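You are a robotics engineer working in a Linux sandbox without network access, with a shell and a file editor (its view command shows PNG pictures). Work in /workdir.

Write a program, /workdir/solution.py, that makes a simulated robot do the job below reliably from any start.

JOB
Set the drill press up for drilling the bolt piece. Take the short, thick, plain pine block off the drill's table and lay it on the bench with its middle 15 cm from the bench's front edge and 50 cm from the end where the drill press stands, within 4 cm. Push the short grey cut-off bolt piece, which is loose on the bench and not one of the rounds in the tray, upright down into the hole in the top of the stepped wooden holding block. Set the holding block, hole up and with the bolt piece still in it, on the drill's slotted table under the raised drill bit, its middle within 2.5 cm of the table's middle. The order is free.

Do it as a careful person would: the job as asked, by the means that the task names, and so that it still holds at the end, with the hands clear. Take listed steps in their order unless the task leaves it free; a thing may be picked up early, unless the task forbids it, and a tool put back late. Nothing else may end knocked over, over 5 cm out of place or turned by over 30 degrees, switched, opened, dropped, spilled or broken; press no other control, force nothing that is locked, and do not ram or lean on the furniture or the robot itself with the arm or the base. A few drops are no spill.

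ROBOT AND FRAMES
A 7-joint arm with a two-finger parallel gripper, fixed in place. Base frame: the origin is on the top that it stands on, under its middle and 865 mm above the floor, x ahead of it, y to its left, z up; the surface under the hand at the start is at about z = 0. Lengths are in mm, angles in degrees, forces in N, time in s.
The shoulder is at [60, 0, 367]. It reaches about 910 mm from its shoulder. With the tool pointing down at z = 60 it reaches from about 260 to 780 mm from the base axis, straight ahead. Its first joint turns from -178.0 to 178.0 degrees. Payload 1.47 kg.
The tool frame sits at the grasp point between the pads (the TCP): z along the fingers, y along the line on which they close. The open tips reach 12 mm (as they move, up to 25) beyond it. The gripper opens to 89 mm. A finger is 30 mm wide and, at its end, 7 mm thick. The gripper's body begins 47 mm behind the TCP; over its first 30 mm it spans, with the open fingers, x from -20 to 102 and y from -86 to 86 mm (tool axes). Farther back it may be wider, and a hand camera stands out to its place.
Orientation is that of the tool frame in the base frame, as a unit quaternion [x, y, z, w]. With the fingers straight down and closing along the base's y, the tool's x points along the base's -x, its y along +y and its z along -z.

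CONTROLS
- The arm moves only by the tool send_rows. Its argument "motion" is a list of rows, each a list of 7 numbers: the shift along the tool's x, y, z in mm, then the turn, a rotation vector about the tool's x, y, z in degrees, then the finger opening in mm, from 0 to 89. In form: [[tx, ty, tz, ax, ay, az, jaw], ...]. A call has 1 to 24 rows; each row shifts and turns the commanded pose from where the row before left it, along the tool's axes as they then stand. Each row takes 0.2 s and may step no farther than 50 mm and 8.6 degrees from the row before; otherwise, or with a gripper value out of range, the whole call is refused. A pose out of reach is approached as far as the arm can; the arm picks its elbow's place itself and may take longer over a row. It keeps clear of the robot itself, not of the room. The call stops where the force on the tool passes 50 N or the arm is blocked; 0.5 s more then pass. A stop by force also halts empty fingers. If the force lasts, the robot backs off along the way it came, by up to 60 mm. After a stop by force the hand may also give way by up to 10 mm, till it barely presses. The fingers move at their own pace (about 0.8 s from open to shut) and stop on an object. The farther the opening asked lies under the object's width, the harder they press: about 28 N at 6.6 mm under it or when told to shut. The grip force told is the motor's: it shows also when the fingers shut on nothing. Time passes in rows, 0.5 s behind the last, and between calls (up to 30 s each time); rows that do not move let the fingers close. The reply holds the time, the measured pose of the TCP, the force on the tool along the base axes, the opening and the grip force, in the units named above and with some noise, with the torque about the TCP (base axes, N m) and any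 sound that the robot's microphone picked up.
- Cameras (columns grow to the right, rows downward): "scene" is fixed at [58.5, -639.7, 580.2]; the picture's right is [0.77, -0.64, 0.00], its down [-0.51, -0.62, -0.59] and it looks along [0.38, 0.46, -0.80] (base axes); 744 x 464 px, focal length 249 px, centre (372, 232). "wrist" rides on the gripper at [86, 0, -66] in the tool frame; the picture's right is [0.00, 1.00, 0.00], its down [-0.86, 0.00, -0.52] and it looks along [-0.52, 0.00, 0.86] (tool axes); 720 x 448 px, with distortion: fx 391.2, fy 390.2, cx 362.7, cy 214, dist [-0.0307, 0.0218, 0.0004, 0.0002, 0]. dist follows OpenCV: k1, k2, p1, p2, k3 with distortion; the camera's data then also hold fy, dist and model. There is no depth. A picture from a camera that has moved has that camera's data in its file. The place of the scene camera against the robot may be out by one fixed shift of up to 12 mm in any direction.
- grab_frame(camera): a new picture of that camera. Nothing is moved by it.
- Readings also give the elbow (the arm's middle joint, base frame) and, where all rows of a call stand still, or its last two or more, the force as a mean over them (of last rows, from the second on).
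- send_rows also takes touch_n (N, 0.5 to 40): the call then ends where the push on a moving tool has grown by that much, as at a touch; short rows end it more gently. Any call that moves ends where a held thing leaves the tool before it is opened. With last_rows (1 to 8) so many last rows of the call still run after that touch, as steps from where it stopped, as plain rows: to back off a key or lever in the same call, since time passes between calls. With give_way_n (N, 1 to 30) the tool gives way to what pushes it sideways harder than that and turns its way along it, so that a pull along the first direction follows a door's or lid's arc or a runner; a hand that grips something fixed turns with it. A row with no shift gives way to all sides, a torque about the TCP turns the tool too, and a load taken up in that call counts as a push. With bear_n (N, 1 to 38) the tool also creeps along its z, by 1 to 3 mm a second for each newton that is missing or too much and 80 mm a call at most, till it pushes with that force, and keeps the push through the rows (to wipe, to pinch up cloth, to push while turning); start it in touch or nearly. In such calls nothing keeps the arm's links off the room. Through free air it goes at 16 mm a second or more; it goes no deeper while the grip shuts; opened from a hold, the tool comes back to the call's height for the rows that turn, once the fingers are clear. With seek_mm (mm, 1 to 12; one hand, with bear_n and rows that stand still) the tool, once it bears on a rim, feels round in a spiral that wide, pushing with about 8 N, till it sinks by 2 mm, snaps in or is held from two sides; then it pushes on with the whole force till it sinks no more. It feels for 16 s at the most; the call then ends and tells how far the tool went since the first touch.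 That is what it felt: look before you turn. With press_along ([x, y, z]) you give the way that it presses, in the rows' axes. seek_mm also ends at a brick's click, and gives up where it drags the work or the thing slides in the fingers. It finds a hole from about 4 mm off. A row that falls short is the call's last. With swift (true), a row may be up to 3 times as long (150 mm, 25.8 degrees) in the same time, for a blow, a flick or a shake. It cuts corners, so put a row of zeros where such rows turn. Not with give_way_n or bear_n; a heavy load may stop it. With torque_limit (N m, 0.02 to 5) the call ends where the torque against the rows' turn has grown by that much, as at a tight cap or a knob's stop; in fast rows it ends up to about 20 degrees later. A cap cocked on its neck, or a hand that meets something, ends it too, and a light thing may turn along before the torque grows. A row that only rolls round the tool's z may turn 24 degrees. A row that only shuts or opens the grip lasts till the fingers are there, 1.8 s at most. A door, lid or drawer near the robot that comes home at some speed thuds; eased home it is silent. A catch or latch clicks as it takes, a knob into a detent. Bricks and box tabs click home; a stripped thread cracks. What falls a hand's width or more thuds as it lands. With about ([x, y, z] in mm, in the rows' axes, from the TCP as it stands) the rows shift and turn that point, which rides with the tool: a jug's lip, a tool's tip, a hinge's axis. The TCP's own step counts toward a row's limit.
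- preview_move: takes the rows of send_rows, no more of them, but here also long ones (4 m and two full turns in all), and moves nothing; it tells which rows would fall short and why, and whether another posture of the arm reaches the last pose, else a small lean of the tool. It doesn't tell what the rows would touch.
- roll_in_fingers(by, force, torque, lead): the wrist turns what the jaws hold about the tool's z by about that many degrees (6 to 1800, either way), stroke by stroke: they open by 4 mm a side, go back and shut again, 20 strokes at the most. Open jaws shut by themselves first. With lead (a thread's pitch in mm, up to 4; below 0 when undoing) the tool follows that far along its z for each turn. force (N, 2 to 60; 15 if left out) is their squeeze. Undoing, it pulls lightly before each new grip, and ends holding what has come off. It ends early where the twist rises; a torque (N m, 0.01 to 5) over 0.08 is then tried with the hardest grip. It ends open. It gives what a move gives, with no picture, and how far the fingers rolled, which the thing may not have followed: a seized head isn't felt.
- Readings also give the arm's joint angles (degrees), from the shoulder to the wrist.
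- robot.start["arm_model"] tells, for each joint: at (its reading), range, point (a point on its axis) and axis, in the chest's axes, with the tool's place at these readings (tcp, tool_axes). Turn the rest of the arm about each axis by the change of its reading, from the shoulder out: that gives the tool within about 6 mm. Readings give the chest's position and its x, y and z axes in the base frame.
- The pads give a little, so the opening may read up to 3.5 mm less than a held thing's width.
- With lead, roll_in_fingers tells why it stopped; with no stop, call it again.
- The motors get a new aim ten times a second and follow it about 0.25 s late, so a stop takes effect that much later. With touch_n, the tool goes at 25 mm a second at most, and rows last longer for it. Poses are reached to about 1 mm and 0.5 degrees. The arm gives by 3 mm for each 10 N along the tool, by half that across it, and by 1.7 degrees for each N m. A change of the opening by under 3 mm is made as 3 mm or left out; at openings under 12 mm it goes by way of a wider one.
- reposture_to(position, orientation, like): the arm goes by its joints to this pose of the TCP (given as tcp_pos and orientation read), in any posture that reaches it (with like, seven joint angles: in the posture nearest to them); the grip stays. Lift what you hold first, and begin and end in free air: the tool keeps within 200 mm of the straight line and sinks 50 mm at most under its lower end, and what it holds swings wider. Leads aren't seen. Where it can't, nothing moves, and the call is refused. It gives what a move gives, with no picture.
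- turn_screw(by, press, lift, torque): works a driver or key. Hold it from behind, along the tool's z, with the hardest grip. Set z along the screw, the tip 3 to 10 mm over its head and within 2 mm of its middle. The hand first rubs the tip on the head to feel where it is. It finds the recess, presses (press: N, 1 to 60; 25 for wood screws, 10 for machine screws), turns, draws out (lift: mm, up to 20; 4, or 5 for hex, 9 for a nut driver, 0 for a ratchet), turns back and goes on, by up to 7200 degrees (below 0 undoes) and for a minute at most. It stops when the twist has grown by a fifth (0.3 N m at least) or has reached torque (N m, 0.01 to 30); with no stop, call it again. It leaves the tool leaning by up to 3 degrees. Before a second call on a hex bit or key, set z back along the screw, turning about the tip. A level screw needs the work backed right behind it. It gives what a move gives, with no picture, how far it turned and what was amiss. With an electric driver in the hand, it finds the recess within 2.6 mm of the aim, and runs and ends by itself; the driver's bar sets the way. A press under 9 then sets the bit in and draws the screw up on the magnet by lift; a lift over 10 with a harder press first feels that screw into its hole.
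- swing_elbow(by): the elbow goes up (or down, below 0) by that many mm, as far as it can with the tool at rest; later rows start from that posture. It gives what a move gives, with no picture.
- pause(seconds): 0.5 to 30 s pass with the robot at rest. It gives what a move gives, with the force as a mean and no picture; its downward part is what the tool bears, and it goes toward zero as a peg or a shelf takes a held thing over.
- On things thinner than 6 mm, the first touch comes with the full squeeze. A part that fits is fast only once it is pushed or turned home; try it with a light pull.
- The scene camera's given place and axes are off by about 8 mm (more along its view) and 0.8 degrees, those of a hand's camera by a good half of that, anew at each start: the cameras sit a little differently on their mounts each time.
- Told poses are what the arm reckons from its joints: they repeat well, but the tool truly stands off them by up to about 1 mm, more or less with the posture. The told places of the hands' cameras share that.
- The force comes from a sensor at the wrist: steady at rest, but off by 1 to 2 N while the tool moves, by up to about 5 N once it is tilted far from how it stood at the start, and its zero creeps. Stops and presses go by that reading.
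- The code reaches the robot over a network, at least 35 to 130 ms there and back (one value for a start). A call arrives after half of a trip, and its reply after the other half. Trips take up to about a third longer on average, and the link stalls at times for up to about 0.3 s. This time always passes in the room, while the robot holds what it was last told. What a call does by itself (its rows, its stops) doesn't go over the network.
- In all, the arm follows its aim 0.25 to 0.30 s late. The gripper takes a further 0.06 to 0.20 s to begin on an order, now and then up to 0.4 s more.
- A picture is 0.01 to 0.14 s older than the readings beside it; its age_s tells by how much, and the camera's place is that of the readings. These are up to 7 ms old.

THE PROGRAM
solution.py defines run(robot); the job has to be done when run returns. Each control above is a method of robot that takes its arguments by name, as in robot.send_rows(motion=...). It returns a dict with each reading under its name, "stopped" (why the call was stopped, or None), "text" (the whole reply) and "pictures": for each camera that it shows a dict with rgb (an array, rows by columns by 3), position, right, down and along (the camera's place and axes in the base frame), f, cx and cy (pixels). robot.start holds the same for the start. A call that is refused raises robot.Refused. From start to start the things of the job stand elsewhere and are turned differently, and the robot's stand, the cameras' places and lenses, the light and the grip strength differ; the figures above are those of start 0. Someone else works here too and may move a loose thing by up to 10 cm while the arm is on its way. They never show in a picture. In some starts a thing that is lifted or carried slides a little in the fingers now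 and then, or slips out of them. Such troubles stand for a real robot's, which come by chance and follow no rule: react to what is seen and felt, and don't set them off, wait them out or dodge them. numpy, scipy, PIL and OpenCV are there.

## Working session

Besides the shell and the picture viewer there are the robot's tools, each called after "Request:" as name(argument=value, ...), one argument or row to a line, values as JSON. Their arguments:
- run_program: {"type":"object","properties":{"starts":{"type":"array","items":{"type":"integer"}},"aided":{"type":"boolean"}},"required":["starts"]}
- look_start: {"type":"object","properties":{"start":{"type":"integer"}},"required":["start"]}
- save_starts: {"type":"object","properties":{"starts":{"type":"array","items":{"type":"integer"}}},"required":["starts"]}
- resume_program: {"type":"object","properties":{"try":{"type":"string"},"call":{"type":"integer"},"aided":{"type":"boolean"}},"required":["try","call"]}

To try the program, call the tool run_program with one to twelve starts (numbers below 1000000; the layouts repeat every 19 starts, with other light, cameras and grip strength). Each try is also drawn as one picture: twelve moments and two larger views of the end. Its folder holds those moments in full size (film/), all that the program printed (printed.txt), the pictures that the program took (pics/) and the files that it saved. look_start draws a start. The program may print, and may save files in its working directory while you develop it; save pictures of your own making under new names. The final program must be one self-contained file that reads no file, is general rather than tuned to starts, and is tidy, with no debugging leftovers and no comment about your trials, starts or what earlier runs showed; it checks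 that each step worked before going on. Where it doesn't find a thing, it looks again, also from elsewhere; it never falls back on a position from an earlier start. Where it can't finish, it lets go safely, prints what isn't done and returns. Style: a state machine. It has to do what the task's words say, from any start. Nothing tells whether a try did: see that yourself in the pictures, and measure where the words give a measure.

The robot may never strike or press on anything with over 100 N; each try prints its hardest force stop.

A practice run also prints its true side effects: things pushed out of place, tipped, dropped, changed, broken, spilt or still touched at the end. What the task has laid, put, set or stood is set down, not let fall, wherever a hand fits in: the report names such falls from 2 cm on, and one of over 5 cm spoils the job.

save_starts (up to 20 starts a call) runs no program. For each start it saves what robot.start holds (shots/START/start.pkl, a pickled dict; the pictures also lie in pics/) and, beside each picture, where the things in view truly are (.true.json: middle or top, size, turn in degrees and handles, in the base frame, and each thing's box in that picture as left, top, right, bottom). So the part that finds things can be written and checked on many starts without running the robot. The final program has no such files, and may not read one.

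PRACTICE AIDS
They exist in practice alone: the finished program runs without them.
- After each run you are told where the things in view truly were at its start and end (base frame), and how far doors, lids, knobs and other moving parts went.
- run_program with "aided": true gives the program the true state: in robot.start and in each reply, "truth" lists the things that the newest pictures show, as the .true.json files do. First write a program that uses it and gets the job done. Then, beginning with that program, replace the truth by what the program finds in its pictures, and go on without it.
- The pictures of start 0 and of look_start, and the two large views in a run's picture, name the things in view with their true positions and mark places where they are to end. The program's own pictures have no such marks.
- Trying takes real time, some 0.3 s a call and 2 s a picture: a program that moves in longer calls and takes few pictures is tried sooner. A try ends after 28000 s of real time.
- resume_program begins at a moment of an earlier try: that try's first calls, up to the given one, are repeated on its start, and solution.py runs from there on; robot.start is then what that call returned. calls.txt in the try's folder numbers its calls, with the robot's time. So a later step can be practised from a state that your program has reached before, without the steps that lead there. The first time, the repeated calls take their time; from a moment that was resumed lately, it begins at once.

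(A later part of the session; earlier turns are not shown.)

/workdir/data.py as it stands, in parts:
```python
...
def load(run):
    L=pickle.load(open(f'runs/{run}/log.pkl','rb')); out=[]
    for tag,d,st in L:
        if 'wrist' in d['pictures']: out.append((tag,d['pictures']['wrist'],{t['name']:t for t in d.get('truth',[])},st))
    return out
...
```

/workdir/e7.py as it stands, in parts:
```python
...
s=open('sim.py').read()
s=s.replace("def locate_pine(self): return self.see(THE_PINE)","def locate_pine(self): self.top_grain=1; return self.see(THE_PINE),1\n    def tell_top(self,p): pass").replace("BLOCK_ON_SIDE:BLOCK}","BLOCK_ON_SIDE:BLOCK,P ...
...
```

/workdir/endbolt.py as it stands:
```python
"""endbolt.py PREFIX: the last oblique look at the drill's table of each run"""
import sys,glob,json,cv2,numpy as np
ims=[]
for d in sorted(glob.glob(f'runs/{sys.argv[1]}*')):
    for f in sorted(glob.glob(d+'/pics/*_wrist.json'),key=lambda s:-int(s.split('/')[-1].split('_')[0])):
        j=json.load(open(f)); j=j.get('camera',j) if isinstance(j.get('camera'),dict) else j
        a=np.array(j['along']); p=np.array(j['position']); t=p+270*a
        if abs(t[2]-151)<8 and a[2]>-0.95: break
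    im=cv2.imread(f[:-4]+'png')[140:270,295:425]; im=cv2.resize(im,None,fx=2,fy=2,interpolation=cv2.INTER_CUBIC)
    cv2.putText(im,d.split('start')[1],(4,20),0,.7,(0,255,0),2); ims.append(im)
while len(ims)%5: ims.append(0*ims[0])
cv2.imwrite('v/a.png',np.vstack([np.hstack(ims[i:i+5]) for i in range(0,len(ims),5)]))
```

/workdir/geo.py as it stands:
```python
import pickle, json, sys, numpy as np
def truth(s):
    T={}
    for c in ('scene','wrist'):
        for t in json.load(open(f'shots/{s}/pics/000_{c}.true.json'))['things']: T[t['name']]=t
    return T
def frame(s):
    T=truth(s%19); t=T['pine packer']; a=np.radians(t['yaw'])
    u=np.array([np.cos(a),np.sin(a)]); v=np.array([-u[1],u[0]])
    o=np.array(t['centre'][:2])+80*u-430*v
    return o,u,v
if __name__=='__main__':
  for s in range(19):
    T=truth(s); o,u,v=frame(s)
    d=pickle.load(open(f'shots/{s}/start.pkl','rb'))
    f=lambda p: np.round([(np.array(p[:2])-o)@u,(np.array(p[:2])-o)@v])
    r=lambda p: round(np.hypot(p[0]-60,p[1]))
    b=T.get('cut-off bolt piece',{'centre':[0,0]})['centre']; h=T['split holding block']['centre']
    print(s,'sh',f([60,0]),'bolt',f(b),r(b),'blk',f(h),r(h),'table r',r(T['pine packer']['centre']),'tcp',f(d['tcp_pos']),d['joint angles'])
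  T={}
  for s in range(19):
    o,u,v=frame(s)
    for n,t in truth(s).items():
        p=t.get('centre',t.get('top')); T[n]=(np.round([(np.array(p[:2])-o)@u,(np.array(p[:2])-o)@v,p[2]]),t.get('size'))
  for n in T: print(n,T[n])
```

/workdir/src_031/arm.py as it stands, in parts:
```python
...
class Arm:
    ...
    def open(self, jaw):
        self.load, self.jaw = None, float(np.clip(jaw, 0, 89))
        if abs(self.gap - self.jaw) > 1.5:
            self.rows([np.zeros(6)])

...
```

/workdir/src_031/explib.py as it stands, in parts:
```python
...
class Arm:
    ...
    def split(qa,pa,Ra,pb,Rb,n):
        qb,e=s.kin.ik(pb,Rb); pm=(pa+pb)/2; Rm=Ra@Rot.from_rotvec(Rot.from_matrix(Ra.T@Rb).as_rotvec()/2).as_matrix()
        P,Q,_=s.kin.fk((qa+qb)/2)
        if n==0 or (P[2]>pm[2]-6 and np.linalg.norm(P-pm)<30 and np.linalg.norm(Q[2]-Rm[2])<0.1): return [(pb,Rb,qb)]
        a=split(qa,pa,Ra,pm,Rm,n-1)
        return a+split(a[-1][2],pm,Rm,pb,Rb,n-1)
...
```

Request:
run_program(
  starts=[120,121,122,123,124,125,126,127,128,136],
)

```text
start 120: the program ran to its end; ended at 239 s after 181 calls; force stops 0; side effects: none; picture: runs/031_start120/film.png
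truly, at the start (base frame, mm): pine packer middle [799.0, -403.0, 151.0], turned -45.0 degrees; workbench top [219.0, 205.0, 0.0], turned -45.0 degrees; cut-off bolt piece middle [718.0, -264.0, 14.0], turned 15.0 degrees; holding block bore top [446.0, -438.0, 23.0], turned -45.0 degrees; split holding block middle [443.0, -433.0, 23.0], turned -45.0 degrees; top of the drill table top [813.0, -389.0, 135.0], turned -45.0 degrees; quill lock lever middle [751.0, -384.0, 407.0], turned to 90.0 degrees (shut 0.0, open 90.0); clamp pad middle [411.0, -178.0, 12.0], slid to 0.0 (shut -34.0, open 58.0); clamp screw middle [478.0, -244.0, 13.0], turned to -0.0 degrees (shut -6120.0, open 10440.0); rusty screw clamp middle [429.0, -143.0, 12.0], turned -45.0 degrees; start button middle [768.0, -430.0, 424.0], slid to -0.0 (shut 0.0, open 4.0); speed dial middle [777.0, -448.0, 454.0], turned to -0.0 degrees (shut 0.0, open 220.0)
truly, at the end (base frame, mm): pine packer middle [307.0, -301.0, 16.0], turned 45.0 degrees; workbench top [219.0, 205.0, 0.0], turned -45.0 degrees; holding block bore top [811.0, -391.0, 158.0], turned -44.0 degrees; split holding block middle [807.0, -387.0, 158.0], turned -44.0 degrees; top of the drill table top [813.0, -389.0, 135.0], turned -45.0 degrees; clamp pad middle [411.0, -178.0, 12.0], slid to 0.0 (shut -34.0, open 58.0); clamp screw middle [478.0, -244.0, 13.0], turned to -0.0 degrees (shut -6120.0, open 10440.0); rusty screw clamp middle [429.0, -143.0, 12.0], turned -45.0 degrees; steel round middle [613.0, -133.0, 9.0], turned 70.0 degrees; vice screw middle [283.0, 28.0, 43.0], turned to -0.0 degrees (shut -4200.0, open 3540.0); thread tap middle [438.0, 22.0, 9.0], turned 35.0 degrees; steel round middle [643.0, -122.0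, 9.0], turned 30.0 degrees; brass round middle [661.0, -148.0, 9.0], turned 115.0 degrees; stock tray middle [665.0, -156.0, 8.0], turned -45.0 degrees; right bench drawer middle [446.0, -374.0, -122.0], slid to 0.0 (shut 0.0, open 340.0); centre punch middle [502.0, 78.0, 4.0], turned 45.0 degrees
truly, parts that move: quill lock lever turns from 0 (shut) to 90 (open) degrees: 90 at the start, 90 to 90 on the way, 90 at the end; clamp pad slides from -34 (shut) to 58 (open) mm: 0 at the start, 0 to 0 on the way, 0 at the end; clamp screw turns from -6120 (shut) to 10440 (open) degrees: -0 at the start, -0 to -0 on the way, -0 at the end; start button slides from 0 (shut) to 4 (open) mm: -0 at the start, -0 to -0 on the way, -0 at the end; speed dial turns from 0 (shut) to 220 (open) degrees: -0 at the start, -0 to -0 on the way, -0 at the end; stop button slides from 0 (shut) to 4 (open) mm: -0 at the start, -0 to -0 on the way, -0 at the end; work lamp button slides from 0 (shut) to 3 (open) mm: -0 at the start, -0 to -0 on the way, -0 at the end; vice screw turns from -4200 (shut) to 3540 (open) degrees: -0 at the start, -0 to -0 on the way, -0 at the end
The drill press is set up.

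start 121: the program ran to its end; ended at 240 s after 180 calls; force stops 0; side effects: none; picture: runs/031_start121/film.png
truly, at the start (base frame, mm): pine packer middle [728.0, -332.0, 151.0], turned -45.0 degrees; cut-off bolt piece middle [433.0, -308.0, 14.0], turned -149.0 degrees; holding block bore top [494.0, -414.0, 23.0], turned -45.0 degrees; split holding block middle [490.0, -410.0, 23.0], turned -45.0 degrees; top of the drill table top [743.0, -318.0, 135.0], turned -45.0 degrees; quill lock lever middle [681.0, -313.0, 407.0], turned to 90.0 degrees (shut 0.0, open 90.0); start button middle [697.0, -359.0, 424.0], slid to -0.0 (shut 0.0, open 4.0); quill middle [751.0, -324.0, 427.0], slid to -36.0 (shut -36.0, open 14.0); chuck collar middle [751.0, -324.0, 350.0], turned to -0.0 degrees (shut 0.0, open 360.0); second chuck jaw middle [750.0, -317.0, 311.0], slid to 0.0 (shut -2.0, open 4.0); chuck sleeve middle [751.0, -324.0, 326.0], turned to 0.0 degrees (shut -290.0, open 700.0); speed dial middle [707.0, -377.0, 454.0], turned to -0.0 degrees (shut 0.0, open 220.0); belt guard lid middle [838.0, -221.0, 544.0], turned to -0.0 degrees (shut 0.0, open 105.0); stop button middle [726.0, -384.0, 424.0], slid to -0.0 (shut 0.0, open 4.0); 9.5 mm drill bit middle [751.0, -324.0, 260.0], turned -45.0 degrees; steel round middle [542.0, -62.0, 9.0], turned 70.0 degrees
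truly, at the end (base frame, mm): pine packer middle [237.0, -231.0, 16.0], turned -136.0 degrees; holding block bore top [742.0, -320.0, 157.0], turned -44.0 degrees; split holding block middle [739.0, -316.0, 158.0], turned -44.0 degrees; top of the drill table top [743.0, -318.0, 135.0], turned -45.0 degrees; clamp screw middle [407.0, -174.0, 13.0], turned to -0.0 degrees (shut -6120.0, open 10440.0); clamp pad middle [340.0, -107.0, 12.0], slid to 0.0 (shut -34.0, open 58.0); rusty screw clamp middle [358.0, -73.0, 12.0], turned -45.0 degrees; steel round middle [542.0, -62.0, 9.0], turned 70.0 degrees; steel round middle [572.0, -51.0, 9.0], turned 30.0 degrees; brass round middle [590.0, -77.0, 9.0], turned 115.0 degrees; aluminium round middle [608.0, -137.0, 9.0], turned 57.0 degrees; stock tray middle [594.0, -85.0, 8.0], turned -45.0 degrees; thread tap middle [368.0, 93.0, 9.0], turned 35.0 degrees; vice screw middle [213.0, 99.0, 43.0], turned to -0.0 degrees (shut -4200.0, open 3540.0); brass round middle [628.0, -81.0, 9.0], turned 37.0 degrees; aluminium round middle [646.0, -109.0, 9.0], turned 145.0 degrees
truly, parts that move: quill lock lever turns from 0 (shut) to 90 (open) degrees: 90 at the start, 90 to 90 on the way, 90 at the end; start button slides from 0 (shut) to 4 (open) mm: -0 at the start, -0 to -0 on the way, -0 at the end; quill slides from -36 (shut) to 14 (open) mm: -36 at the start, -36 to -36 on the way, -36 at the end; chuck collar turns from 0 (shut) to 360 (open) degrees: -0 at the start, -0 to -0 on the way, -0 at the end; second chuck jaw slides from -2 (shut) to 4 (open) mm: 0 at the start, 0 to 0 on the way, 0 at the end; chuck sleeve turns from -290 (shut) to 700 (open) degrees: 0 at the start, 0 to 0 on the way, 0 at the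 end; speed dial turns from 0 (shut) to 220 (open) degrees: -0 at the start, -0 to -0 on the way, -0 at the end; belt guard lid turns from 0 (shut) to 105 (open) degrees: -0 at the start, -0 to -0 on the way, -0 at the end
insert_bolt: the hole is not where the holding block was
The drill press is set up.

start 122: the program ran to its end; ended at 252 s after 189 calls; force stops 0; side effects: none; picture: runs/031_start122/film.png
truly, at the start (base frame, mm): pine packer middle [693.0, -297.0, 151.0], turned -45.0 degrees; cut-off bolt piece middle [503.0, -202.0, 14.0], turned -148.0 degrees; holding block bore top [342.0, -399.0, 23.0], turned -45.0 degrees; split holding block middle [339.0, -395.0, 23.0], turned -45.0 degrees; top of the drill table top [707.0, -283.0, 135.0], turned -45.0 degrees; clamp screw middle [372.0, -138.0, 13.0], turned to -0.0 degrees (shut -6120.0, open 10440.0); clamp pad middle [305.0, -72.0, 12.0], slid to 0.0 (shut -34.0, open 58.0); rusty screw clamp middle [323.0, -37.0, 12.0], turned -45.0 degrees
truly, at the end (base frame, mm): pine packer middle [201.0, -196.0, 16.0], turned -135.0 degrees; holding block bore top [704.0, -285.0, 158.0], turned -44.0 degrees; split holding block middle [701.0, -281.0, 158.0], turned -44.0 degrees; top of the drill table top [707.0, -283.0, 135.0], turned -45.0 degrees; clamp screw middle [372.0, -138.0, 13.0], turned to -0.0 degrees (shut -6120.0, open 10440.0); clamp pad middle [305.0, -72.0, 12.0], slid to 0.0 (shut -34.0, open 58.0); rusty screw clamp middle [323.0, -37.0, 12.0], turned -45.0 degrees; steel round middle [507.0, -27.0, 9.0], turned 70.0 degrees; aluminium round middle [573.0, -102.0, 9.0], turned 57.0 degrees; brass round middle [555.0, -42.0, 9.0], turned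 115.0 degrees; steel round middle [537.0, -16.0, 9.0], turned 30.0 degrees; stock tray middle [559.0, -50.0, 8.0], turned -45.0 degrees; brass round middle [592.0, -46.0, 9.0], turned 37.0 degrees; aluminium round middle [610.0, -74.0, 9.0], turned 145.0 degrees; right bench drawer middle [340.0, -268.0, -122.0], slid to 0.0 (shut 0.0, open 340.0); thread tap middle [332.0, 128.0, 9.0], turned 35.0 degrees
truly, parts that move: clamp screw turns from -6120 (shut) to 10440 (open) degrees: -0 at the start, -0 to -0 on the way, -0 at the end; clamp pad slides from -34 (shut) to 58 (open) mm: 0 at the start, 0 to 0 on the way, 0 at the end; chuck collar turns from 0 (shut) to 360 (open) degrees: -0 at the start, -0 to -0 on the way, -0 at the end; chuck sleeve turns from -290 (shut) to 700 (open) degrees: 0 at the start, 0 to 0 on the way, 0 at the end; drill table turns from 0 (shut) to 60 (open) degrees: 0 at the start, 0 to 0 on the way, -0 at the end; table collar slides from 0 (shut) to 130 (open) mm: -0 at the start, -0 to -0 on the way, -0 at the end; right bench drawer slides from 0 (shut) to 340 (open) mm: 0 at the start, 0 to 0 on the way, 0 at the end; vice screw turns from -4200 (shut) to 3540 (open) degrees: -0 at the start, -0 to -0 on the way, -0 at the end
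pick_up: the pine block has moved
The drill press is set up.

start 123: the program ran to its end; ended at 233 s after 178 calls; force stops 0; side effects: none; picture: runs/031_start123/film.png
truly, at the start (base frame, mm): pine packer middle [764.0, -367.0, 151.0], turned -45.0 degrees; workbench top [184.0, 240.0, 0.0], turned -45.0 degrees; cut-off bolt piece middle [395.0, -343.0, 14.0], turned 85.0 degrees; holding block bore top [323.0, -496.0, 23.0], turned -45.0 degrees; split holding block middle [319.0, -492.0, 23.0], turned -45.0 degrees; top of the drill table top [778.0, -353.0, 135.0], turned -45.0 degrees
truly, at the end (base frame, mm): pine packer middle [272.0, -269.0, 16.0], turned -135.0 degrees; workbench top [184.0, 240.0, 0.0], turned -45.0 degrees; cut-off bolt piece middle [777.0, -360.0, 171.0], turned 62.0 degrees; holding block bore top [776.0, -360.0, 158.0], turned -43.0 degrees; split holding block middle [773.0, -356.0, 158.0], turned -43.0 degrees; top of the drill table top [778.0, -353.0, 135.0], turned -45.0 degrees; clamp screw middle [443.0, -209.0, 13.0], turned to -0.0 degrees (shut -6120.0, open 10440.0); clamp pad middle [376.0, -142.0, 12.0], slid to 0.0 (shut -34.0, open 58.0); rusty screw clamp middle [394.0, -108.0, 12.0], turned -45.0 degrees; steel round middle [578.0, -97.0, 9.0], turned 70.0 degrees; steel round middle [608.0, -86.0, 9.0], turned 30.0 degrees; aluminium round middle [644.0, -173.0, 9.0], turned 57.0 degrees; brass round middle [625.0, -112.0, 9.0], turned 115.0 degrees; stock tray middle [629.0, -120.0, 8.0], turned -45.0 degrees; vice screw middle [248.0, 63.0, 43.0], turned to -0.0 degrees (shut -4200.0, open 3540.0); thread tap middle [403.0, 57.0, 9.0], turned 35.0 degrees
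truly, parts that move: quill lock lever turns from 0 (shut) to 90 (open) degrees: 90 at the start, 90 to 90 on the way, 90 at the end; start button slides from 0 (shut) to 4 (open) mm: -0 at the start, -0 to -0 on the way, -0 at the end; chuck collar turns from 0 (shut) to 360 (open) degrees: -0 at the start, -0 to -0 on the way, -0 at the end; clamp screw turns from -6120 (shut) to 10440 (open) degrees: -0 at the start, -0 to -0 on the way, -0 at the end; chuck sleeve turns from -290 (shut) to 700 (open) degrees: 0 at the start, 0 to 0 on the way, 0 at the end; clamp pad slides from -34 (shut) to 58 (open) mm: 0 at the start, 0 to 0 on the way, 0 at the end; work lamp button slides from 0 (shut) to 3 (open) mm: -0 at the start, -0 to -0 on the way, -0 at the end; drill table turns from 0 (shut) to 60 (open) degrees: 0 at the start, 0 to 0 on the way, -0 at the end
The drill press is set up.

start 124: the program ran to its end; ended at 229 s after 174 calls; force stops 0; side effects: none; picture: runs/031_start124/film.png
truly, at the start (base frame, mm): pine packer middle [764.0, -368.0, 151.0], turned -45.0 degrees; workbench top [184.0, 240.0, 0.0], turned -45.0 degrees; cut-off bolt piece middle [563.0, -240.0, 14.0], turned -92.0 degrees; holding block bore top [447.0, -406.0, 23.0], turned -45.0 degrees; split holding block middle [443.0, -402.0, 23.0], turned -45.0 degrees; top of the drill table top [778.0, -354.0, 135.0], turned -45.0 degrees
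truly, at the end (base frame, mm): pine packer middle [270.0, -266.0, 16.0], turned -135.0 degrees; workbench top [184.0, 240.0, 0.0], turned -45.0 degrees; holding block bore top [780.0, -358.0, 158.0], turned -44.0 degrees; split holding block middle [776.0, -354.0, 158.0], turned -44.0 degrees; top of the drill table top [778.0, -354.0, 135.0], turned -45.0 degrees; clamp screw middle [443.0, -209.0, 13.0], turned to -0.0 degrees (shut -6120.0, open 10440.0); clamp pad middle [376.0, -142.0, 12.0], slid to 0.0 (shut -34.0, open 58.0); rusty screw clamp middle [394.0, -108.0, 12.0], turned -45.0 degrees; steel round middle [578.0, -97.0, 9.0], turned 70.0 degrees; steel round middle [608.0, -87.0, 9.0], turned 30.0 degrees; stock tray middle [629.0, -120.0, 8.0], turned -45.0 degrees; vice screw middle [248.0, 63.0, 43.0], turned to -0.0 degrees (shut -4200.0, open 3540.0); thread tap middle [403.0, 57.0, 9.0], turned 35.0 degrees; right bench drawer middle [411.0, -339.0, -122.0], slid to 0.0 (shut 0.0, open 340.0); dip pot middle [587.0, 64.0, 25.0], turned -45.0 degrees; quill lock lever middle [716.0, -349.0, 407.0], turned to 90.0 degrees (shut 0.0, open 90.0)
truly, parts that move: quill lock lever turns from 0 (shut) to 90 (open) degrees: 90 at the start, 90 to 90 on the way, 90 at the end; start button slides from 0 (shut) to 4 (open) mm: -0 at the start, -0 to -0 on the way, -0 at the end; speed dial turns from 0 (shut) to 220 (open) degrees: -0 at the start, -0 to -0 on the way, -0 at the end; stop button slides from 0 (shut) to 4 (open) mm: -0 at the start, -0 to -0 on the way, -0 at the end; chuck collar turns from 0 (shut) to 360 (open) degrees: -0 at the start, -0 to -0 on the way, -0 at the end; clamp screw turns from -6120 (shut) to 10440 (open) degrees: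 -0 at the start, -0 to -0 on the way, -0 at the end; chuck sleeve turns from -290 (shut) to 700 (open) degrees: 0 at the start, 0 to 0 on the way, 0 at the end; clamp pad slides from -34 (shut) to 58 (open) mm: 0 at the start, 0 to 0 on the way, 0 at the end
The drill press is set up.

start 125: the program ran to its end; ended at 654 s after 551 calls; force stops 0; side effects: none; picture: runs/031_start125/film.png
truly, at the start (base frame, mm): pine packer middle [658.0, -332.0, 151.0], turned -45.0 degrees; cut-off bolt piece middle [591.0, -206.0, 14.0], turned -154.0 degrees; holding block bore top [255.0, -475.0, 23.0], turned -45.0 degrees; split holding block middle [251.0, -471.0, 23.0], turned -45.0 degrees; top of the drill table top [672.0, -318.0, 135.0], turned -45.0 degrees; quill lock lever middle [610.0, -313.0, 407.0], turned to 90.0 degrees (shut 0.0, open 90.0); start button middle [626.0, -359.0, 424.0], slid to -0.0 (shut 0.0, open 4.0); speed dial middle [636.0, -378.0, 454.0], turned to -0.0 degrees (shut 0.0, open 220.0); chuck collar middle [681.0, -325.0, 350.0], turned to -0.0 degrees (shut 0.0, open 360.0); stop button middle [655.0, -384.0, 424.0], slid to -0.0 (shut 0.0, open 4.0); chuck sleeve middle [681.0, -325.0, 326.0], turned to 0.0 degrees (shut -290.0, open 700.0); 9.5 mm drill bit middle [681.0, -325.0, 260.0], turned -45.0 degrees; belt guard lid middle [767.0, -222.0, 544.0], turned to -0.0 degrees (shut 0.0, open 105.0); feed handle middle [767.0, -355.0, 433.0], turned to -121.3 degrees (shut -122.0, open 48.0); drill table middle [688.0, -298.0, 126.0], turned to 0.0 degrees (shut 0.0, open 60.0); clamp screw middle [337.0, -174.0, 13.0], turned to -0.0 degrees (shut -6120.0, open 10440.0)
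truly, at the end (base frame, mm): pine packer middle [164.0, -232.0, 16.0], turned -135.0 degrees; holding block bore top [254.0, -475.0, 23.0], turned -45.0 degrees; split holding block middle [251.0, -471.0, 23.0], turned -45.0 degrees; top of the drill table top [672.0, -318.0, 135.0], turned -45.0 degrees; clamp screw middle [337.0, -174.0, 13.0], turned to -0.0 degrees (shut -6120.0, open 10440.0); clamp pad middle [270.0, -107.0, 12.0], slid to 0.0 (shut -34.0, open 58.0); rusty screw clamp middle [288.0, -73.0, 12.0], turned -45.0 degrees; steel round middle [472.0, -62.0, 9.0], turned 70.0 degrees; brass round middle [519.0, -77.0, 9.0], turned 115.0 degrees; steel round middle [502.0, -51.0, 9.0], turned 30.0 degrees; stock tray middle [523.0, -85.0, 8.0], turned -45.0 degrees; right bench drawer middle [305.0, -303.0, -122.0], slid to 0.0 (shut 0.0, open 340.0); quill lock lever middle [610.0, -313.0, 407.0], turned to 90.0 degrees (shut 0.0, open 90.0); thread tap middle [297.0, 93.0, 9.0], turned 35.0 degrees; vice screw middle [142.0, 98.0, 43.0], turned to -0.0 degrees (shut -4200.0, open 3540.0); 9.5 mm drill bit middle [681.0, -325.0, 260.0], turned -45.0 degrees
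truly, parts that move: quill lock lever turns from 0 (shut) to 90 (open) degrees: 90 at the start, 90 to 90 on the way, 90 at the end; start button slides from 0 (shut) to 4 (open) mm: -0 at the start, -0 to -0 on the way, -0 at the end; speed dial turns from 0 (shut) to 220 (open) degrees: -0 at the start, -0 to -0 on the way, -0 at the end; chuck collar turns from 0 (shut) to 360 (open) degrees: -0 at the start, -0 to -0 on the way, -0 at the end; stop button slides from 0 (shut) to 4 (open) mm: -0 at the start, -0 to -0 on the way, -0 at the end; chuck sleeve turns from -290 (shut) to 700 (open) degrees: 0 at the start, 0 to 0 on the way, 0 at the end; belt guard lid turns from 0 (shut) to 105 (open) degrees: -0 at the start, -0 to -0 on the way, -0 at the end; feed handle turns from -122 (shut) to 48 (open) degrees: -121.3 at the start, -121.3 to -121.3 on the way, -121.3 at the end
insert_bolt: the bolt piece slipped out of the fingers
put_down: the bolt piece slipped out of the fingers
insert_bolt: the bolt piece slipped out of the fingers
find_bolt: the bolt piece is not to be seen
find_bolt: the bolt piece is not to be seen
find_bolt: the bolt piece is not to be seen
find_bolt: the bolt piece is not to be seen
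find_bolt: the bolt piece is not to be seen
find_bolt: the bolt piece is not to be seen
find_bolt: the bolt piece is not to be seen
Not done: the bolt piece is not in the holding block's hole; the holding block does not stand on the middle of the drill's table

start 126: the program ran to its end; ended at 245 s after 176 calls; force stops 0; side effects: none; picture: runs/031_start126/film.png
truly, at the start (base frame, mm): pine packer middle [693.0, -367.0, 151.0], turned -45.0 degrees; holding block bore top [317.0, -414.0, 23.0], turned -45.0 degrees; split holding block middle [313.0, -410.0, 23.0], turned -45.0 degrees; top of the drill table top [707.0, -353.0, 135.0], turned -45.0 degrees; quill lock lever middle [646.0, -348.0, 407.0], turned to 90.0 degrees (shut 0.0, open 90.0); start button middle [662.0, -394.0, 424.0], slid to -0.0 (shut 0.0, open 4.0); chuck collar middle [716.0, -360.0, 350.0], turned to -0.0 degrees (shut 0.0, open 360.0); chuck sleeve middle [716.0, -360.0, 326.0], turned to 0.0 degrees (shut -290.0, open 700.0); speed dial middle [671.0, -413.0, 454.0], turned to -0.0 degrees (shut 0.0, open 220.0); 9.5 mm drill bit middle [716.0, -360.0, 260.0], turned -45.0 degrees; steel round middle [507.0, -97.0, 9.0], turned 70.0 degrees; clamp screw middle [372.0, -209.0, 13.0], turned to -0.0 degrees (shut -6120.0, open 10440.0); rusty screw clamp middle [323.0, -108.0, 12.0], turned -45.0 degrees; steel round middle [537.0, -86.0, 9.0], turned 30.0 degrees; stop button middle [691.0, -419.0, 424.0], slid to -0.0 (shut 0.0, open 4.0); brass round middle [555.0, -112.0, 9.0], turned 115.0 degrees
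truly, at the end (base frame, mm): pine packer middle [199.0, -265.0, 16.0], turned -135.0 degrees; holding block bore top [709.0, -358.0, 158.0], turned -44.0 degrees; split holding block middle [705.0, -354.0, 158.0], turned -44.0 degrees; top of the drill table top [707.0, -353.0, 135.0], turned -45.0 degrees; clamp screw middle [372.0, -209.0, 13.0], turned to -0.0 degrees (shut -6120.0, open 10440.0); clamp pad middle [305.0, -142.0, 12.0], slid to 0.0 (shut -34.0, open 58.0); rusty screw clamp middle [323.0, -108.0, 12.0], turned -45.0 degrees; steel round middle [507.0, -97.0, 9.0], turned 70.0 degrees; steel round middle [537.0, -86.0, 9.0], turned 30.0 degrees; aluminium round middle [573.0, -173.0, 9.0], turned 57.0 degrees; brass round middle [555.0, -112.0, 9.0], turned 115.0 degrees; stock tray middle [559.0, -120.0, 8.0], turned -45.0 degrees; vice screw middle [177.0, 63.0, 43.0], turned to -0.0 degrees (shut -4200.0, open 3540.0); thread tap middle [332.0, 57.0, 9.0], turned 35.0 degrees; right bench drawer middle [340.0, -339.0, -122.0], slid to 0.0 (shut 0.0, open 340.0); brass round middle [592.0, -117.0, 9.0], turned 37.0 degrees
truly, parts that move: quill lock lever turns from 0 (shut) to 90 (open) degrees: 90 at the start, 90 to 90 on the way, 90 at the end; start button slides from 0 (shut) to 4 (open) mm: -0 at the start, -0 to -0 on the way, -0 at the end; chuck collar turns from 0 (shut) to 360 (open) degrees: -0 at the start, -0 to -0 on the way, -0 at the end; chuck sleeve turns from -290 (shut) to 700 (open) degrees: 0 at the start, 0 to 0 on the way, 0 at the end; speed dial turns from 0 (shut) to 220 (open) degrees: -0 at the start, -0 to -0 on the way, -0 at the end; clamp screw turns from -6120 (shut) to 10440 (open) degrees: -0 at the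 start, -0 to -0 on the way, -0 at the end; stop button slides from 0 (shut) to 4 (open) mm: -0 at the start, -0 to -0 on the way, -0 at the end; feed handle turns from -122 (shut) to 48 (open) degrees: -121.3 at the start, -121.3 to -121.3 on the way, -121.3 at the end
The drill press is set up.

start 127: the program ran to its end; ended at 239 s after 179 calls; force stops 0; side effects: none; picture: runs/031_start127/film.png
truly, at the start (base frame, mm): pine packer middle [764.0, -367.0, 151.0], turned -45.0 degrees; workbench top [184.0, 240.0, 0.0], turned -45.0 degrees; cut-off bolt piece middle [518.0, -423.0, 14.0], turned -128.0 degrees; holding block bore top [393.0, -392.0, 23.0], turned -45.0 degrees; split holding block middle [390.0, -387.0, 23.0], turned -45.0 degrees; top of the drill table top [778.0, -353.0, 135.0], turned -45.0 degrees; quill lock lever middle [716.0, -348.0, 407.0], turned to 90.0 degrees (shut 0.0, open 90.0); start button middle [733.0, -394.0, 424.0], slid to -0.0 (shut 0.0, open 4.0); speed dial middle [742.0, -413.0, 454.0], turned to -0.0 degrees (shut 0.0, open 220.0); clamp screw middle [443.0, -209.0, 13.0], turned to -0.0 degrees (shut -6120.0, open 10440.0); stop button middle [762.0, -419.0, 424.0], slid to -0.0 (shut 0.0, open 4.0); clamp pad middle [376.0, -142.0, 12.0], slid to 0.0 (shut -34.0, open 58.0); chuck collar middle [787.0, -360.0, 350.0], turned to -0.0 degrees (shut 0.0, open 360.0); chuck sleeve middle [787.0, -360.0, 326.0], turned to 0.0 degrees (shut -290.0, open 700.0)
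truly, at the end (base frame, mm): pine packer middle [270.0, -270.0, 16.0], turned -135.0 degrees; workbench top [184.0, 240.0, 0.0], turned -45.0 degrees; holding block bore top [778.0, -360.0, 158.0], turned -44.0 degrees; split holding block middle [774.0, -356.0, 158.0], turned -44.0 degrees; top of the drill table top [778.0, -353.0, 135.0], turned -45.0 degrees; clamp screw middle [443.0, -209.0, 13.0], turned to -0.0 degrees (shut -6120.0, open 10440.0); clamp pad middle [376.0, -142.0, 12.0], slid to 0.0 (shut -34.0, open 58.0); rusty screw clamp middle [394.0, -108.0, 12.0], turned -45.0 degrees; steel round middle [578.0, -97.0, 9.0], turned 70.0 degrees; steel round middle [608.0, -86.0, 9.0], turned 30.0 degrees; stock tray middle [629.0, -120.0, 8.0], turned -45.0 degrees; vice screw middle [248.0, 63.0, 43.0], turned to -0.0 degrees (shut -4200.0, open 3540.0); thread tap middle [403.0, 57.0, 9.0], turned 35.0 degrees; right bench drawer middle [411.0, -339.0, -122.0], slid to 0.0 (shut 0.0, open 340.0); quill lock lever middle [716.0, -348.0, 407.0], turned to 90.0 degrees (shut 0.0, open 90.0); dip pot middle [587.0, 64.0, 25.0], turned -45.0 degrees
truly, parts that move: quill lock lever turns from 0 (shut) to 90 (open) degrees: 90 at the start, 90 to 90 on the way, 90 at the end; start button slides from 0 (shut) to 4 (open) mm: -0 at the start, -0 to -0 on the way, -0 at the end; speed dial turns from 0 (shut) to 220 (open) degrees: -0 at the start, -0 to -0 on the way, -0 at the end; clamp screw turns from -6120 (shut) to 10440 (open) degrees: -0 at the start, -0 to -0 on the way, -0 at the end; stop button slides from 0 (shut) to 4 (open) mm: -0 at the start, -0 to -0 on the way, -0 at the end; clamp pad slides from -34 (shut) to 58 (open) mm: 0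 at the start, 0 to 0 on the way, 0 at the end; chuck collar turns from 0 (shut) to 360 (open) degrees: -0 at the start, -0 to -0 on the way, -0 at the end; chuck sleeve turns from -290 (shut) to 700 (open) degrees: 0 at the start, 0 to 0 on the way, 0 at the end
The drill press is set up.

start 128: the program ran to its end; ended at 315 s after 235 calls; force stops 0; side effects: none; picture: runs/031_start128/film.png
truly, at the start (base frame, mm): pine packer middle [799.0, -403.0, 151.0], turned -45.0 degrees; workbench top [219.0, 205.0, 0.0], turned -45.0 degrees; cut-off bolt piece middle [642.0, -317.0, 14.0], turned 169.0 degrees; holding block bore top [417.0, -459.0, 23.0], turned -45.0 degrees; split holding block middle [413.0, -454.0, 23.0], turned -45.0 degrees; top of the drill table top [813.0, -389.0, 135.0], turned -45.0 degrees; vice screw middle [283.0, 28.0, 43.0], turned to -0.0 degrees (shut -4200.0, open 3540.0); rusty screw clamp middle [429.0, -143.0, 12.0], turned -45.0 degrees; clamp pad middle [411.0, -178.0, 12.0], slid to 0.0 (shut -34.0, open 58.0); thread tap middle [438.0, 22.0, 9.0], turned 35.0 degrees; clamp screw middle [478.0, -244.0, 13.0], turned to -0.0 degrees (shut -6120.0, open 10440.0)
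truly, at the end (base frame, mm): pine packer middle [305.0, -303.0, 16.0], turned 45.0 degrees; workbench top [219.0, 205.0, 0.0], turned -45.0 degrees; holding block bore top [813.0, -396.0, 158.0], turned -44.0 degrees; split holding block middle [809.0, -392.0, 158.0], turned -44.0 degrees; top of the drill table top [813.0, -389.0, 135.0], turned -45.0 degrees; clamp pad middle [411.0, -178.0, 12.0], slid to 0.0 (shut -34.0, open 58.0); clamp screw middle [478.0, -244.0, 13.0], turned to -0.0 degrees (shut -6120.0, open 10440.0); rusty screw clamp middle [429.0, -143.0, 12.0], turned -45.0 degrees; right bench drawer middle [446.0, -374.0, -122.0], slid to 0.0 (shut 0.0, open 340.0); vice screw middle [283.0, 28.0, 43.0], turned to -0.0 degrees (shut -4200.0, open 3540.0); thread tap middle [438.0, 22.0, 9.0], turned 35.0 degrees; stock tray middle [665.0, -155.0, 8.0], turned -45.0 degrees; drill vice middle [228.0, 83.0, 28.0], turned -45.0 degrees; vice jaw middle [219.0, 92.0, 32.0], slid to -0.0 (shut -35.0, open 30.0)
truly, parts that move: vice screw turns from -4200 (shut) to 3540 (open) degrees: -0 at the start, -0 to -0 on the way, -0 at the end; clamp pad slides from -34 (shut) to 58 (open) mm: 0 at the start, 0 to 0 on the way, 0 at the end; clamp screw turns from -6120 (shut) to 10440 (open) degrees: -0 at the start, -0 to -0 on the way, -0 at the end; quill lock lever turns from 0 (shut) to 90 (open) degrees: 90 at the start, 90 to 90 on the way, 90 at the end; start button slides from 0 (shut) to 4 (open) mm: -0 at the start, -0 to -0 on the way, -0 at the end; speed dial turns from 0 (shut) to 220 (open) degrees: -0 at the start, -0 to -0 on the way, -0 at the end; stop button slides from 0 (shut) to 4 (open) mm: -0 at the start, -0 to -0 on the way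, -0 at the end; work lamp button slides from 0 (shut) to 3 (open) mm: -0 at the start, -0 to -0 on the way, -0 at the end
put_down: the pine block slipped out of the fingers
set_on_table: the holding block slipped out of the fingers
The drill press is set up.

start 136: the program ran to its end; ended at 249 s after 192 calls; force stops 0; side effects: none; picture: runs/031_start136/film.png
truly, at the start (base frame, mm): pine packer middle [764.0, -368.0, 151.0], turned -45.0 degrees; workbench top [184.0, 240.0, 0.0], turned -45.0 degrees; cut-off bolt piece middle [368.0, -231.0, 14.0], turned 35.0 degrees; holding block bore top [463.0, -326.0, 23.0], turned -45.0 degrees; split holding block middle [460.0, -322.0, 23.0], turned -45.0 degrees; top of the drill table top [778.0, -354.0, 135.0], turned -45.0 degrees; clamp pad middle [376.0, -142.0, 12.0], slid to 0.0 (shut -34.0, open 58.0); clamp screw middle [443.0, -209.0, 13.0], turned to -0.0 degrees (shut -6120.0, open 10440.0); rusty screw clamp middle [394.0, -108.0, 12.0], turned -45.0 degrees; quill lock lever middle [716.0, -349.0, 407.0], turned to 90.0 degrees (shut 0.0, open 90.0); start button middle [732.0, -395.0, 424.0], slid to -0.0 (shut 0.0, open 4.0)
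truly, at the end (base frame, mm): pine packer middle [270.0, -265.0, 16.0], turned -135.0 degrees; workbench top [184.0, 240.0, 0.0], turned -45.0 degrees; holding block bore top [779.0, -358.0, 157.0], turned -44.0 degrees; split holding block middle [776.0, -354.0, 158.0], turned -44.0 degrees; top of the drill table top [778.0, -354.0, 135.0], turned -45.0 degrees; clamp screw middle [443.0, -209.0, 13.0], turned to -0.0 degrees (shut -6120.0, open 10440.0); clamp pad middle [376.0, -142.0, 12.0], slid to 0.0 (shut -34.0, open 58.0); rusty screw clamp middle [394.0, -108.0, 12.0], turned -45.0 degrees; steel round middle [578.0, -97.0, 9.0], turned 70.0 degrees; steel round middle [608.0, -87.0, 9.0], turned 30.0 degrees; brass round middle [625.0, -112.0, 9.0], turned 115.0 degrees; stock tray middle [629.0, -120.0, 8.0], turned -45.0 degrees; vice screw middle [248.0, 63.0, 43.0], turned to -0.0 degrees (shut -4200.0, open 3540.0); thread tap middle [403.0, 57.0, 9.0], turned 35.0 degrees; right bench drawer middle [411.0, -339.0, -122.0], slid to 0.0 (shut 0.0, open 340.0); quill lock lever middle [716.0, -349.0, 407.0], turned to 90.0 degrees (shut 0.0, open 90.0)
truly, parts that move: clamp pad slides from -34 (shut) to 58 (open) mm: 0 at the start, 0 to 0 on the way, 0 at the end; clamp screw turns from -6120 (shut) to 10440 (open) degrees: -0 at the start, -0 to -0 on the way, -0 at the end; quill lock lever turns from 0 (shut) to 90 (open) degrees: 90 at the start, 90 to 90 on the way, 90 at the end; start button slides from 0 (shut) to 4 (open) mm: -0 at the start, -0 to -0 on the way, -0 at the end; speed dial turns from 0 (shut) to 220 (open) degrees: -0 at the start, -0 to -0 on the way, -0 at the end; stop button slides from 0 (shut) to 4 (open) mm: -0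 at the start, -0 to -0 on the way, -0 at the end; chuck collar turns from 0 (shut) to 360 (open) degrees: -0 at the start, -0 to -0 on the way, -0 at the end; chuck sleeve turns from -290 (shut) to 700 (open) degrees: 0 at the start, 0 to 0 on the way, 0 at the end
insert_bolt: the hole is not where the holding block was
The drill press is set up.
```

```bash
cd /workdir; python endbolt.py 031; cat replay.py | head -40; grep -c grab runs/031_start125/calls.txt; ls runs/031_start125/pics | grep -c png; ls runs/031_start125/film
```

```text
"""replay(run, ncalls) -> Job whose robot returned the logged replies (stops when the call kind differs or at ncalls)"""
import pickle, numpy as np
exec(''.join(open(f'/workdir/src/{n}.py').read() for n in('vis1','vis2','arm','job')))
np.set_printoptions(precision=1,suppress=True,linewidth=200)
class End(BaseException): pass
class Rep:
    class Refused(Exception): pass
    def __init__(s,run,n): s.start,s.log=pickle.load(open(f'/workdir/runs/{run}/log.pkl','rb')); s.i=0; s.n=min(n,len(s.log))
    def __getattr__(s,name):
        def f(**k):
            if s.i>=s.n or s.log[s.i][0]!=name: raise End()
            s.i+=1; d=s.log[s.i-1][2]
            if isinstance(d,str): raise s.Refused(d)
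            return d
        return f
def replay(run,n=10**6):
    r=Rep(run,n); j=Job(r)
    try: j.run()
    except End: pass
    return j
def allviews(run,mount=None):
    """{call number: View} with .T truth"""
    import re,ast
    if mount is None: mount=np.array(ast.literal_eval(re.search(r'mount (\[.*?\])',open(f'/workdir/runs/{run}/trace.txt').read()).group(1)))
    st,log=pickle.load(open(f'/workdir/runs/{run}/log.pkl','rb')); out={}
    for i,(name,k,d) in enumerate(log):
        if name=='grab_frame' and 'wrist' in d['pictures']:
            v=View(d['pictures']['wrist'],np.array(st['tcp_pos']),Rotation.from_quat(st['orientation']).as_matrix(),st['finger_gap'],mount); v.T={t['name']:t for t in d.get('truth',[])}; out[i+1]=v
        elif not isinstance(d,str) and 'tcp_pos' in d: st=d
    return out
if __name__=='__main__':
    import sys; from mont import mont
    V=allviews(sys.argv[1],np.zeros(6)); ns=[int(a) for a in sys.argv[2:]]
    mont([(255*(V[n].picture['rgb'][...,::-1]/255.)**.75).astype(np.uint8) for n in ns],min(len(ns),2 if len(ns)<5 else 3),'v/l.png',ns)
122
124
00_0s.png
01_26s.png
02_62s.png
03_85s.png
04_122s.png
05_153s.png
06_213s.png
07_266s.png
08_368s.png
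09_456s.png
10_593s.png
11_654s.png
```

View /workdir/v/a.png

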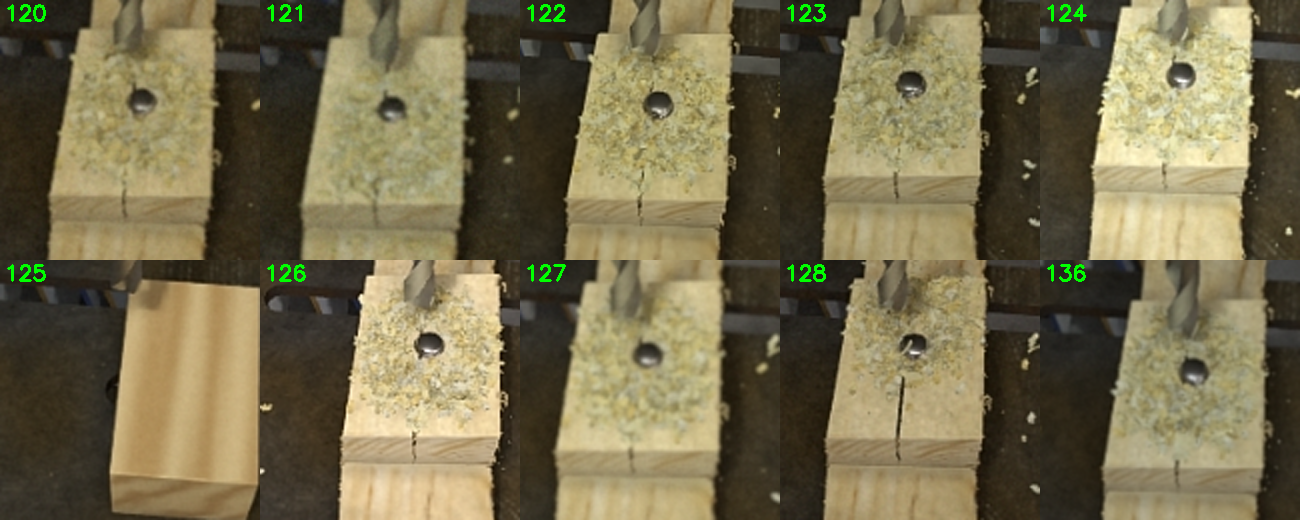

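View /workdir/runs/031_start125/film.png

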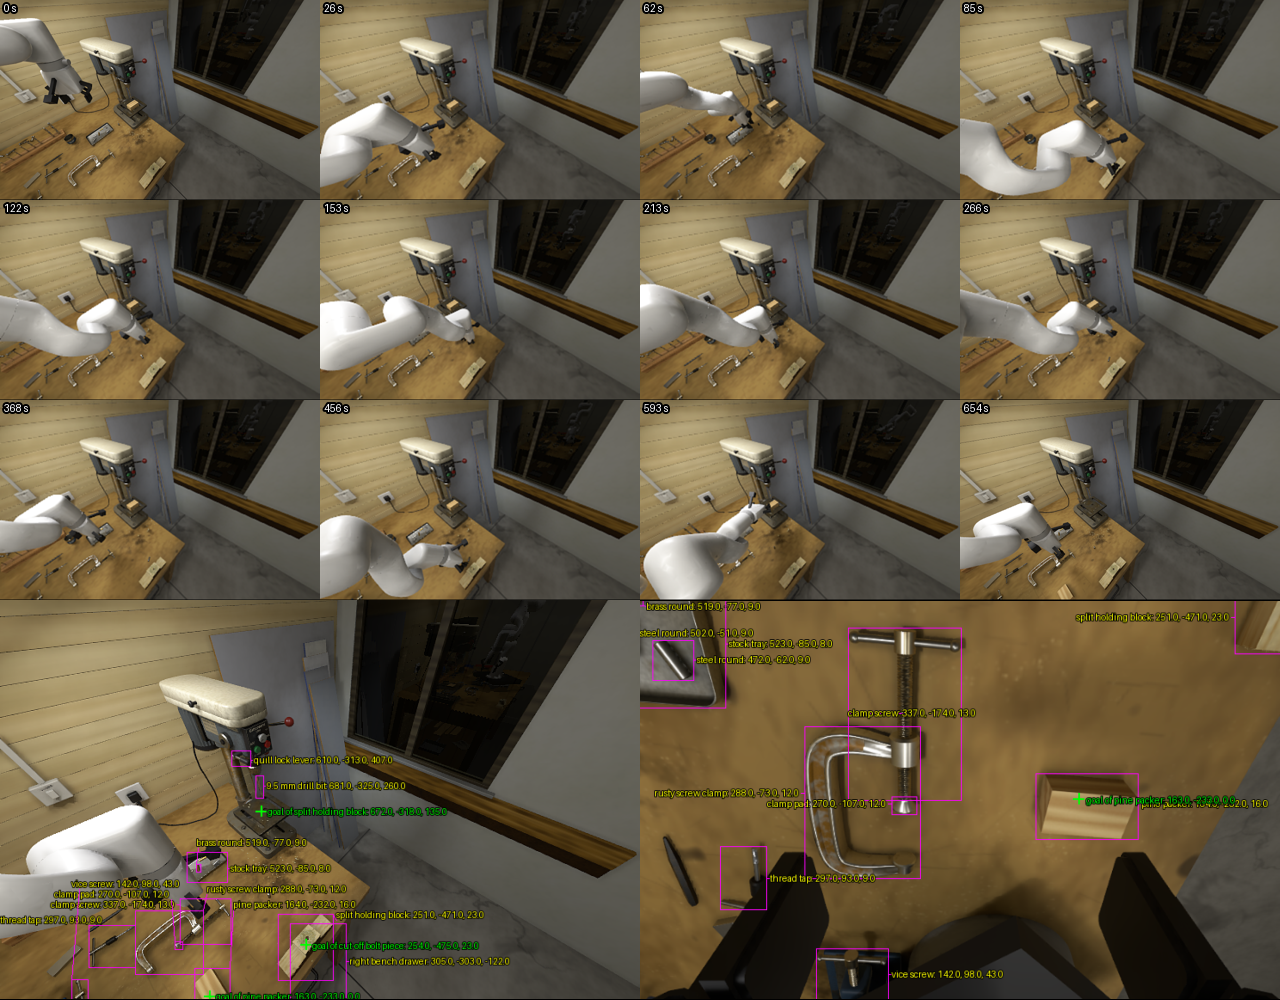

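```bash
cd /workdir; cat mont.py; python - <<'EOF'
import json,glob,numpy as np
from geo import frame
o,u,v=frame(11); o,u,v=[np.array(a)[:2] for a in (o,u,v)]
out=[]
for f in sorted(glob.glob('runs/031_start125/pics/*_wrist.json'))[:75]:
    j=json.load(open(f)); p=np.array(j['position']); a=np.array(j['along']); h=p-a*p[2]/a[2]
    out.append('%s(%.0f,%.0f)z%.0f'%(f.split('/')[-1][:3],(h[:2]-o)@u,(h[:2]-o)@v,p[2]))
print(' '.join(out)); print(j)
EOF
```

```text
import cv2, numpy as np, sys
def mont(ims, cols, out, labels=None):
    h=max(i.shape[0] for i in ims); w=max(i.shape[1] for i in ims)
    rows=(len(ims)+cols-1)//cols
    M=np.zeros((rows*h,cols*w,3),np.uint8)
    for k,i in enumerate(ims):
        if i.ndim==2: i=cv2.cvtColor(i,cv2.COLOR_GRAY2BGR)
        i=i.copy()
        if labels: cv2.putText(i,str(labels[k]),(4,16),0,0.55,(0,255,255),1)
        M[k//cols*h:k//cols*h+i.shape[0],k%cols*w:k%cols*w+i.shape[1]]=i
    cv2.imwrite(out,M)
if __name__=='__main__':
    for c in ('scene','wrist'):
        for a in (0,1):
            ss=list(range(1+a*9,10+a*9))
            mont([cv2.imread(f'shots/{s}/pics/000_{c}.png') for s in ss],3,f'v/{c}{a}.png',ss)
000(-206,532)z494 003(-111,241)z529 007(-298,685)z529 010(-69,473)z476 014(-320,455)z339 017(-312,305)z309 021(-291,256)z280 024(-310,255)z308 028(-401,184)z364 033(-532,335)z385 038(-270,41)z324 043(-218,472)z324 046(-216,472)z205 050(-209,475)z186 064(-183,451)z118 084(-272,45)z324 087(-336,57)z330 091(-300,108)z205 094(-307,111)z186 099(-297,112)z137 116(-271,44)z324 120(-229,155)z324 123(-254,157)z205 127(-262,158)z185 131(-256,159)z138 150(-271,44)z324 154(-160,201)z330 157(-157,201)z205 160(-164,201)z186 166(-97,196)z181 189(-271,44)z324 192(-255,231)z324 195(-255,232)z205 199(-262,232)z186 203(-258,232)z153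 218(-271,47)z323 222(-271,79)z324 225(-239,110)z205 228(-300,183)z330 231(-241,115)z205 236(-300,482)z324 240(-540,203)z283 244(-521,481)z308 249(-131,153)z330 252(-238,113)z205 256(-271,45)z323 259(-272,79)z324 263(-238,111)z205 266(-301,182)z330 269(-241,115)z205 273(-300,481)z324 277(-541,203)z282 282(-521,481)z308 286(-131,152)z330 289(-237,113)z205 293(-271,43)z323 297(-270,78)z324 300(-239,111)z205 303(-301,181)z329 306(-241,115)z205 310(-301,481)z324 315(-540,202)z283 319(-521,481)z308 323(-131,153)z330 326(-238,114)z205 331(-271,45)z324 334(-270,79)z324 337(-239,112)z205 340(-300,183)z330 343(-242,114)z205 347(-301,481)z323 352(-542,202)z282 356(-522,482)z308 360(-131,153)z330 363(-236,113)z206
{'position': [323.3, -445.3, 205.8], 'right': [-0.8601, -0.5102, 0.0009], 'down': [-0.5102, 0.8601, -0.003], 'along': [0.0008, -0.003, -1.0], 'f': 391.2, 'cx': 362.7, 'cy': 214.0, 'fy': 390.2, 'dist': [-0.0307, 0.0218, 0.0004, 0.0002, 0], 'model': 'radial', 'age_s': 0.105}
```

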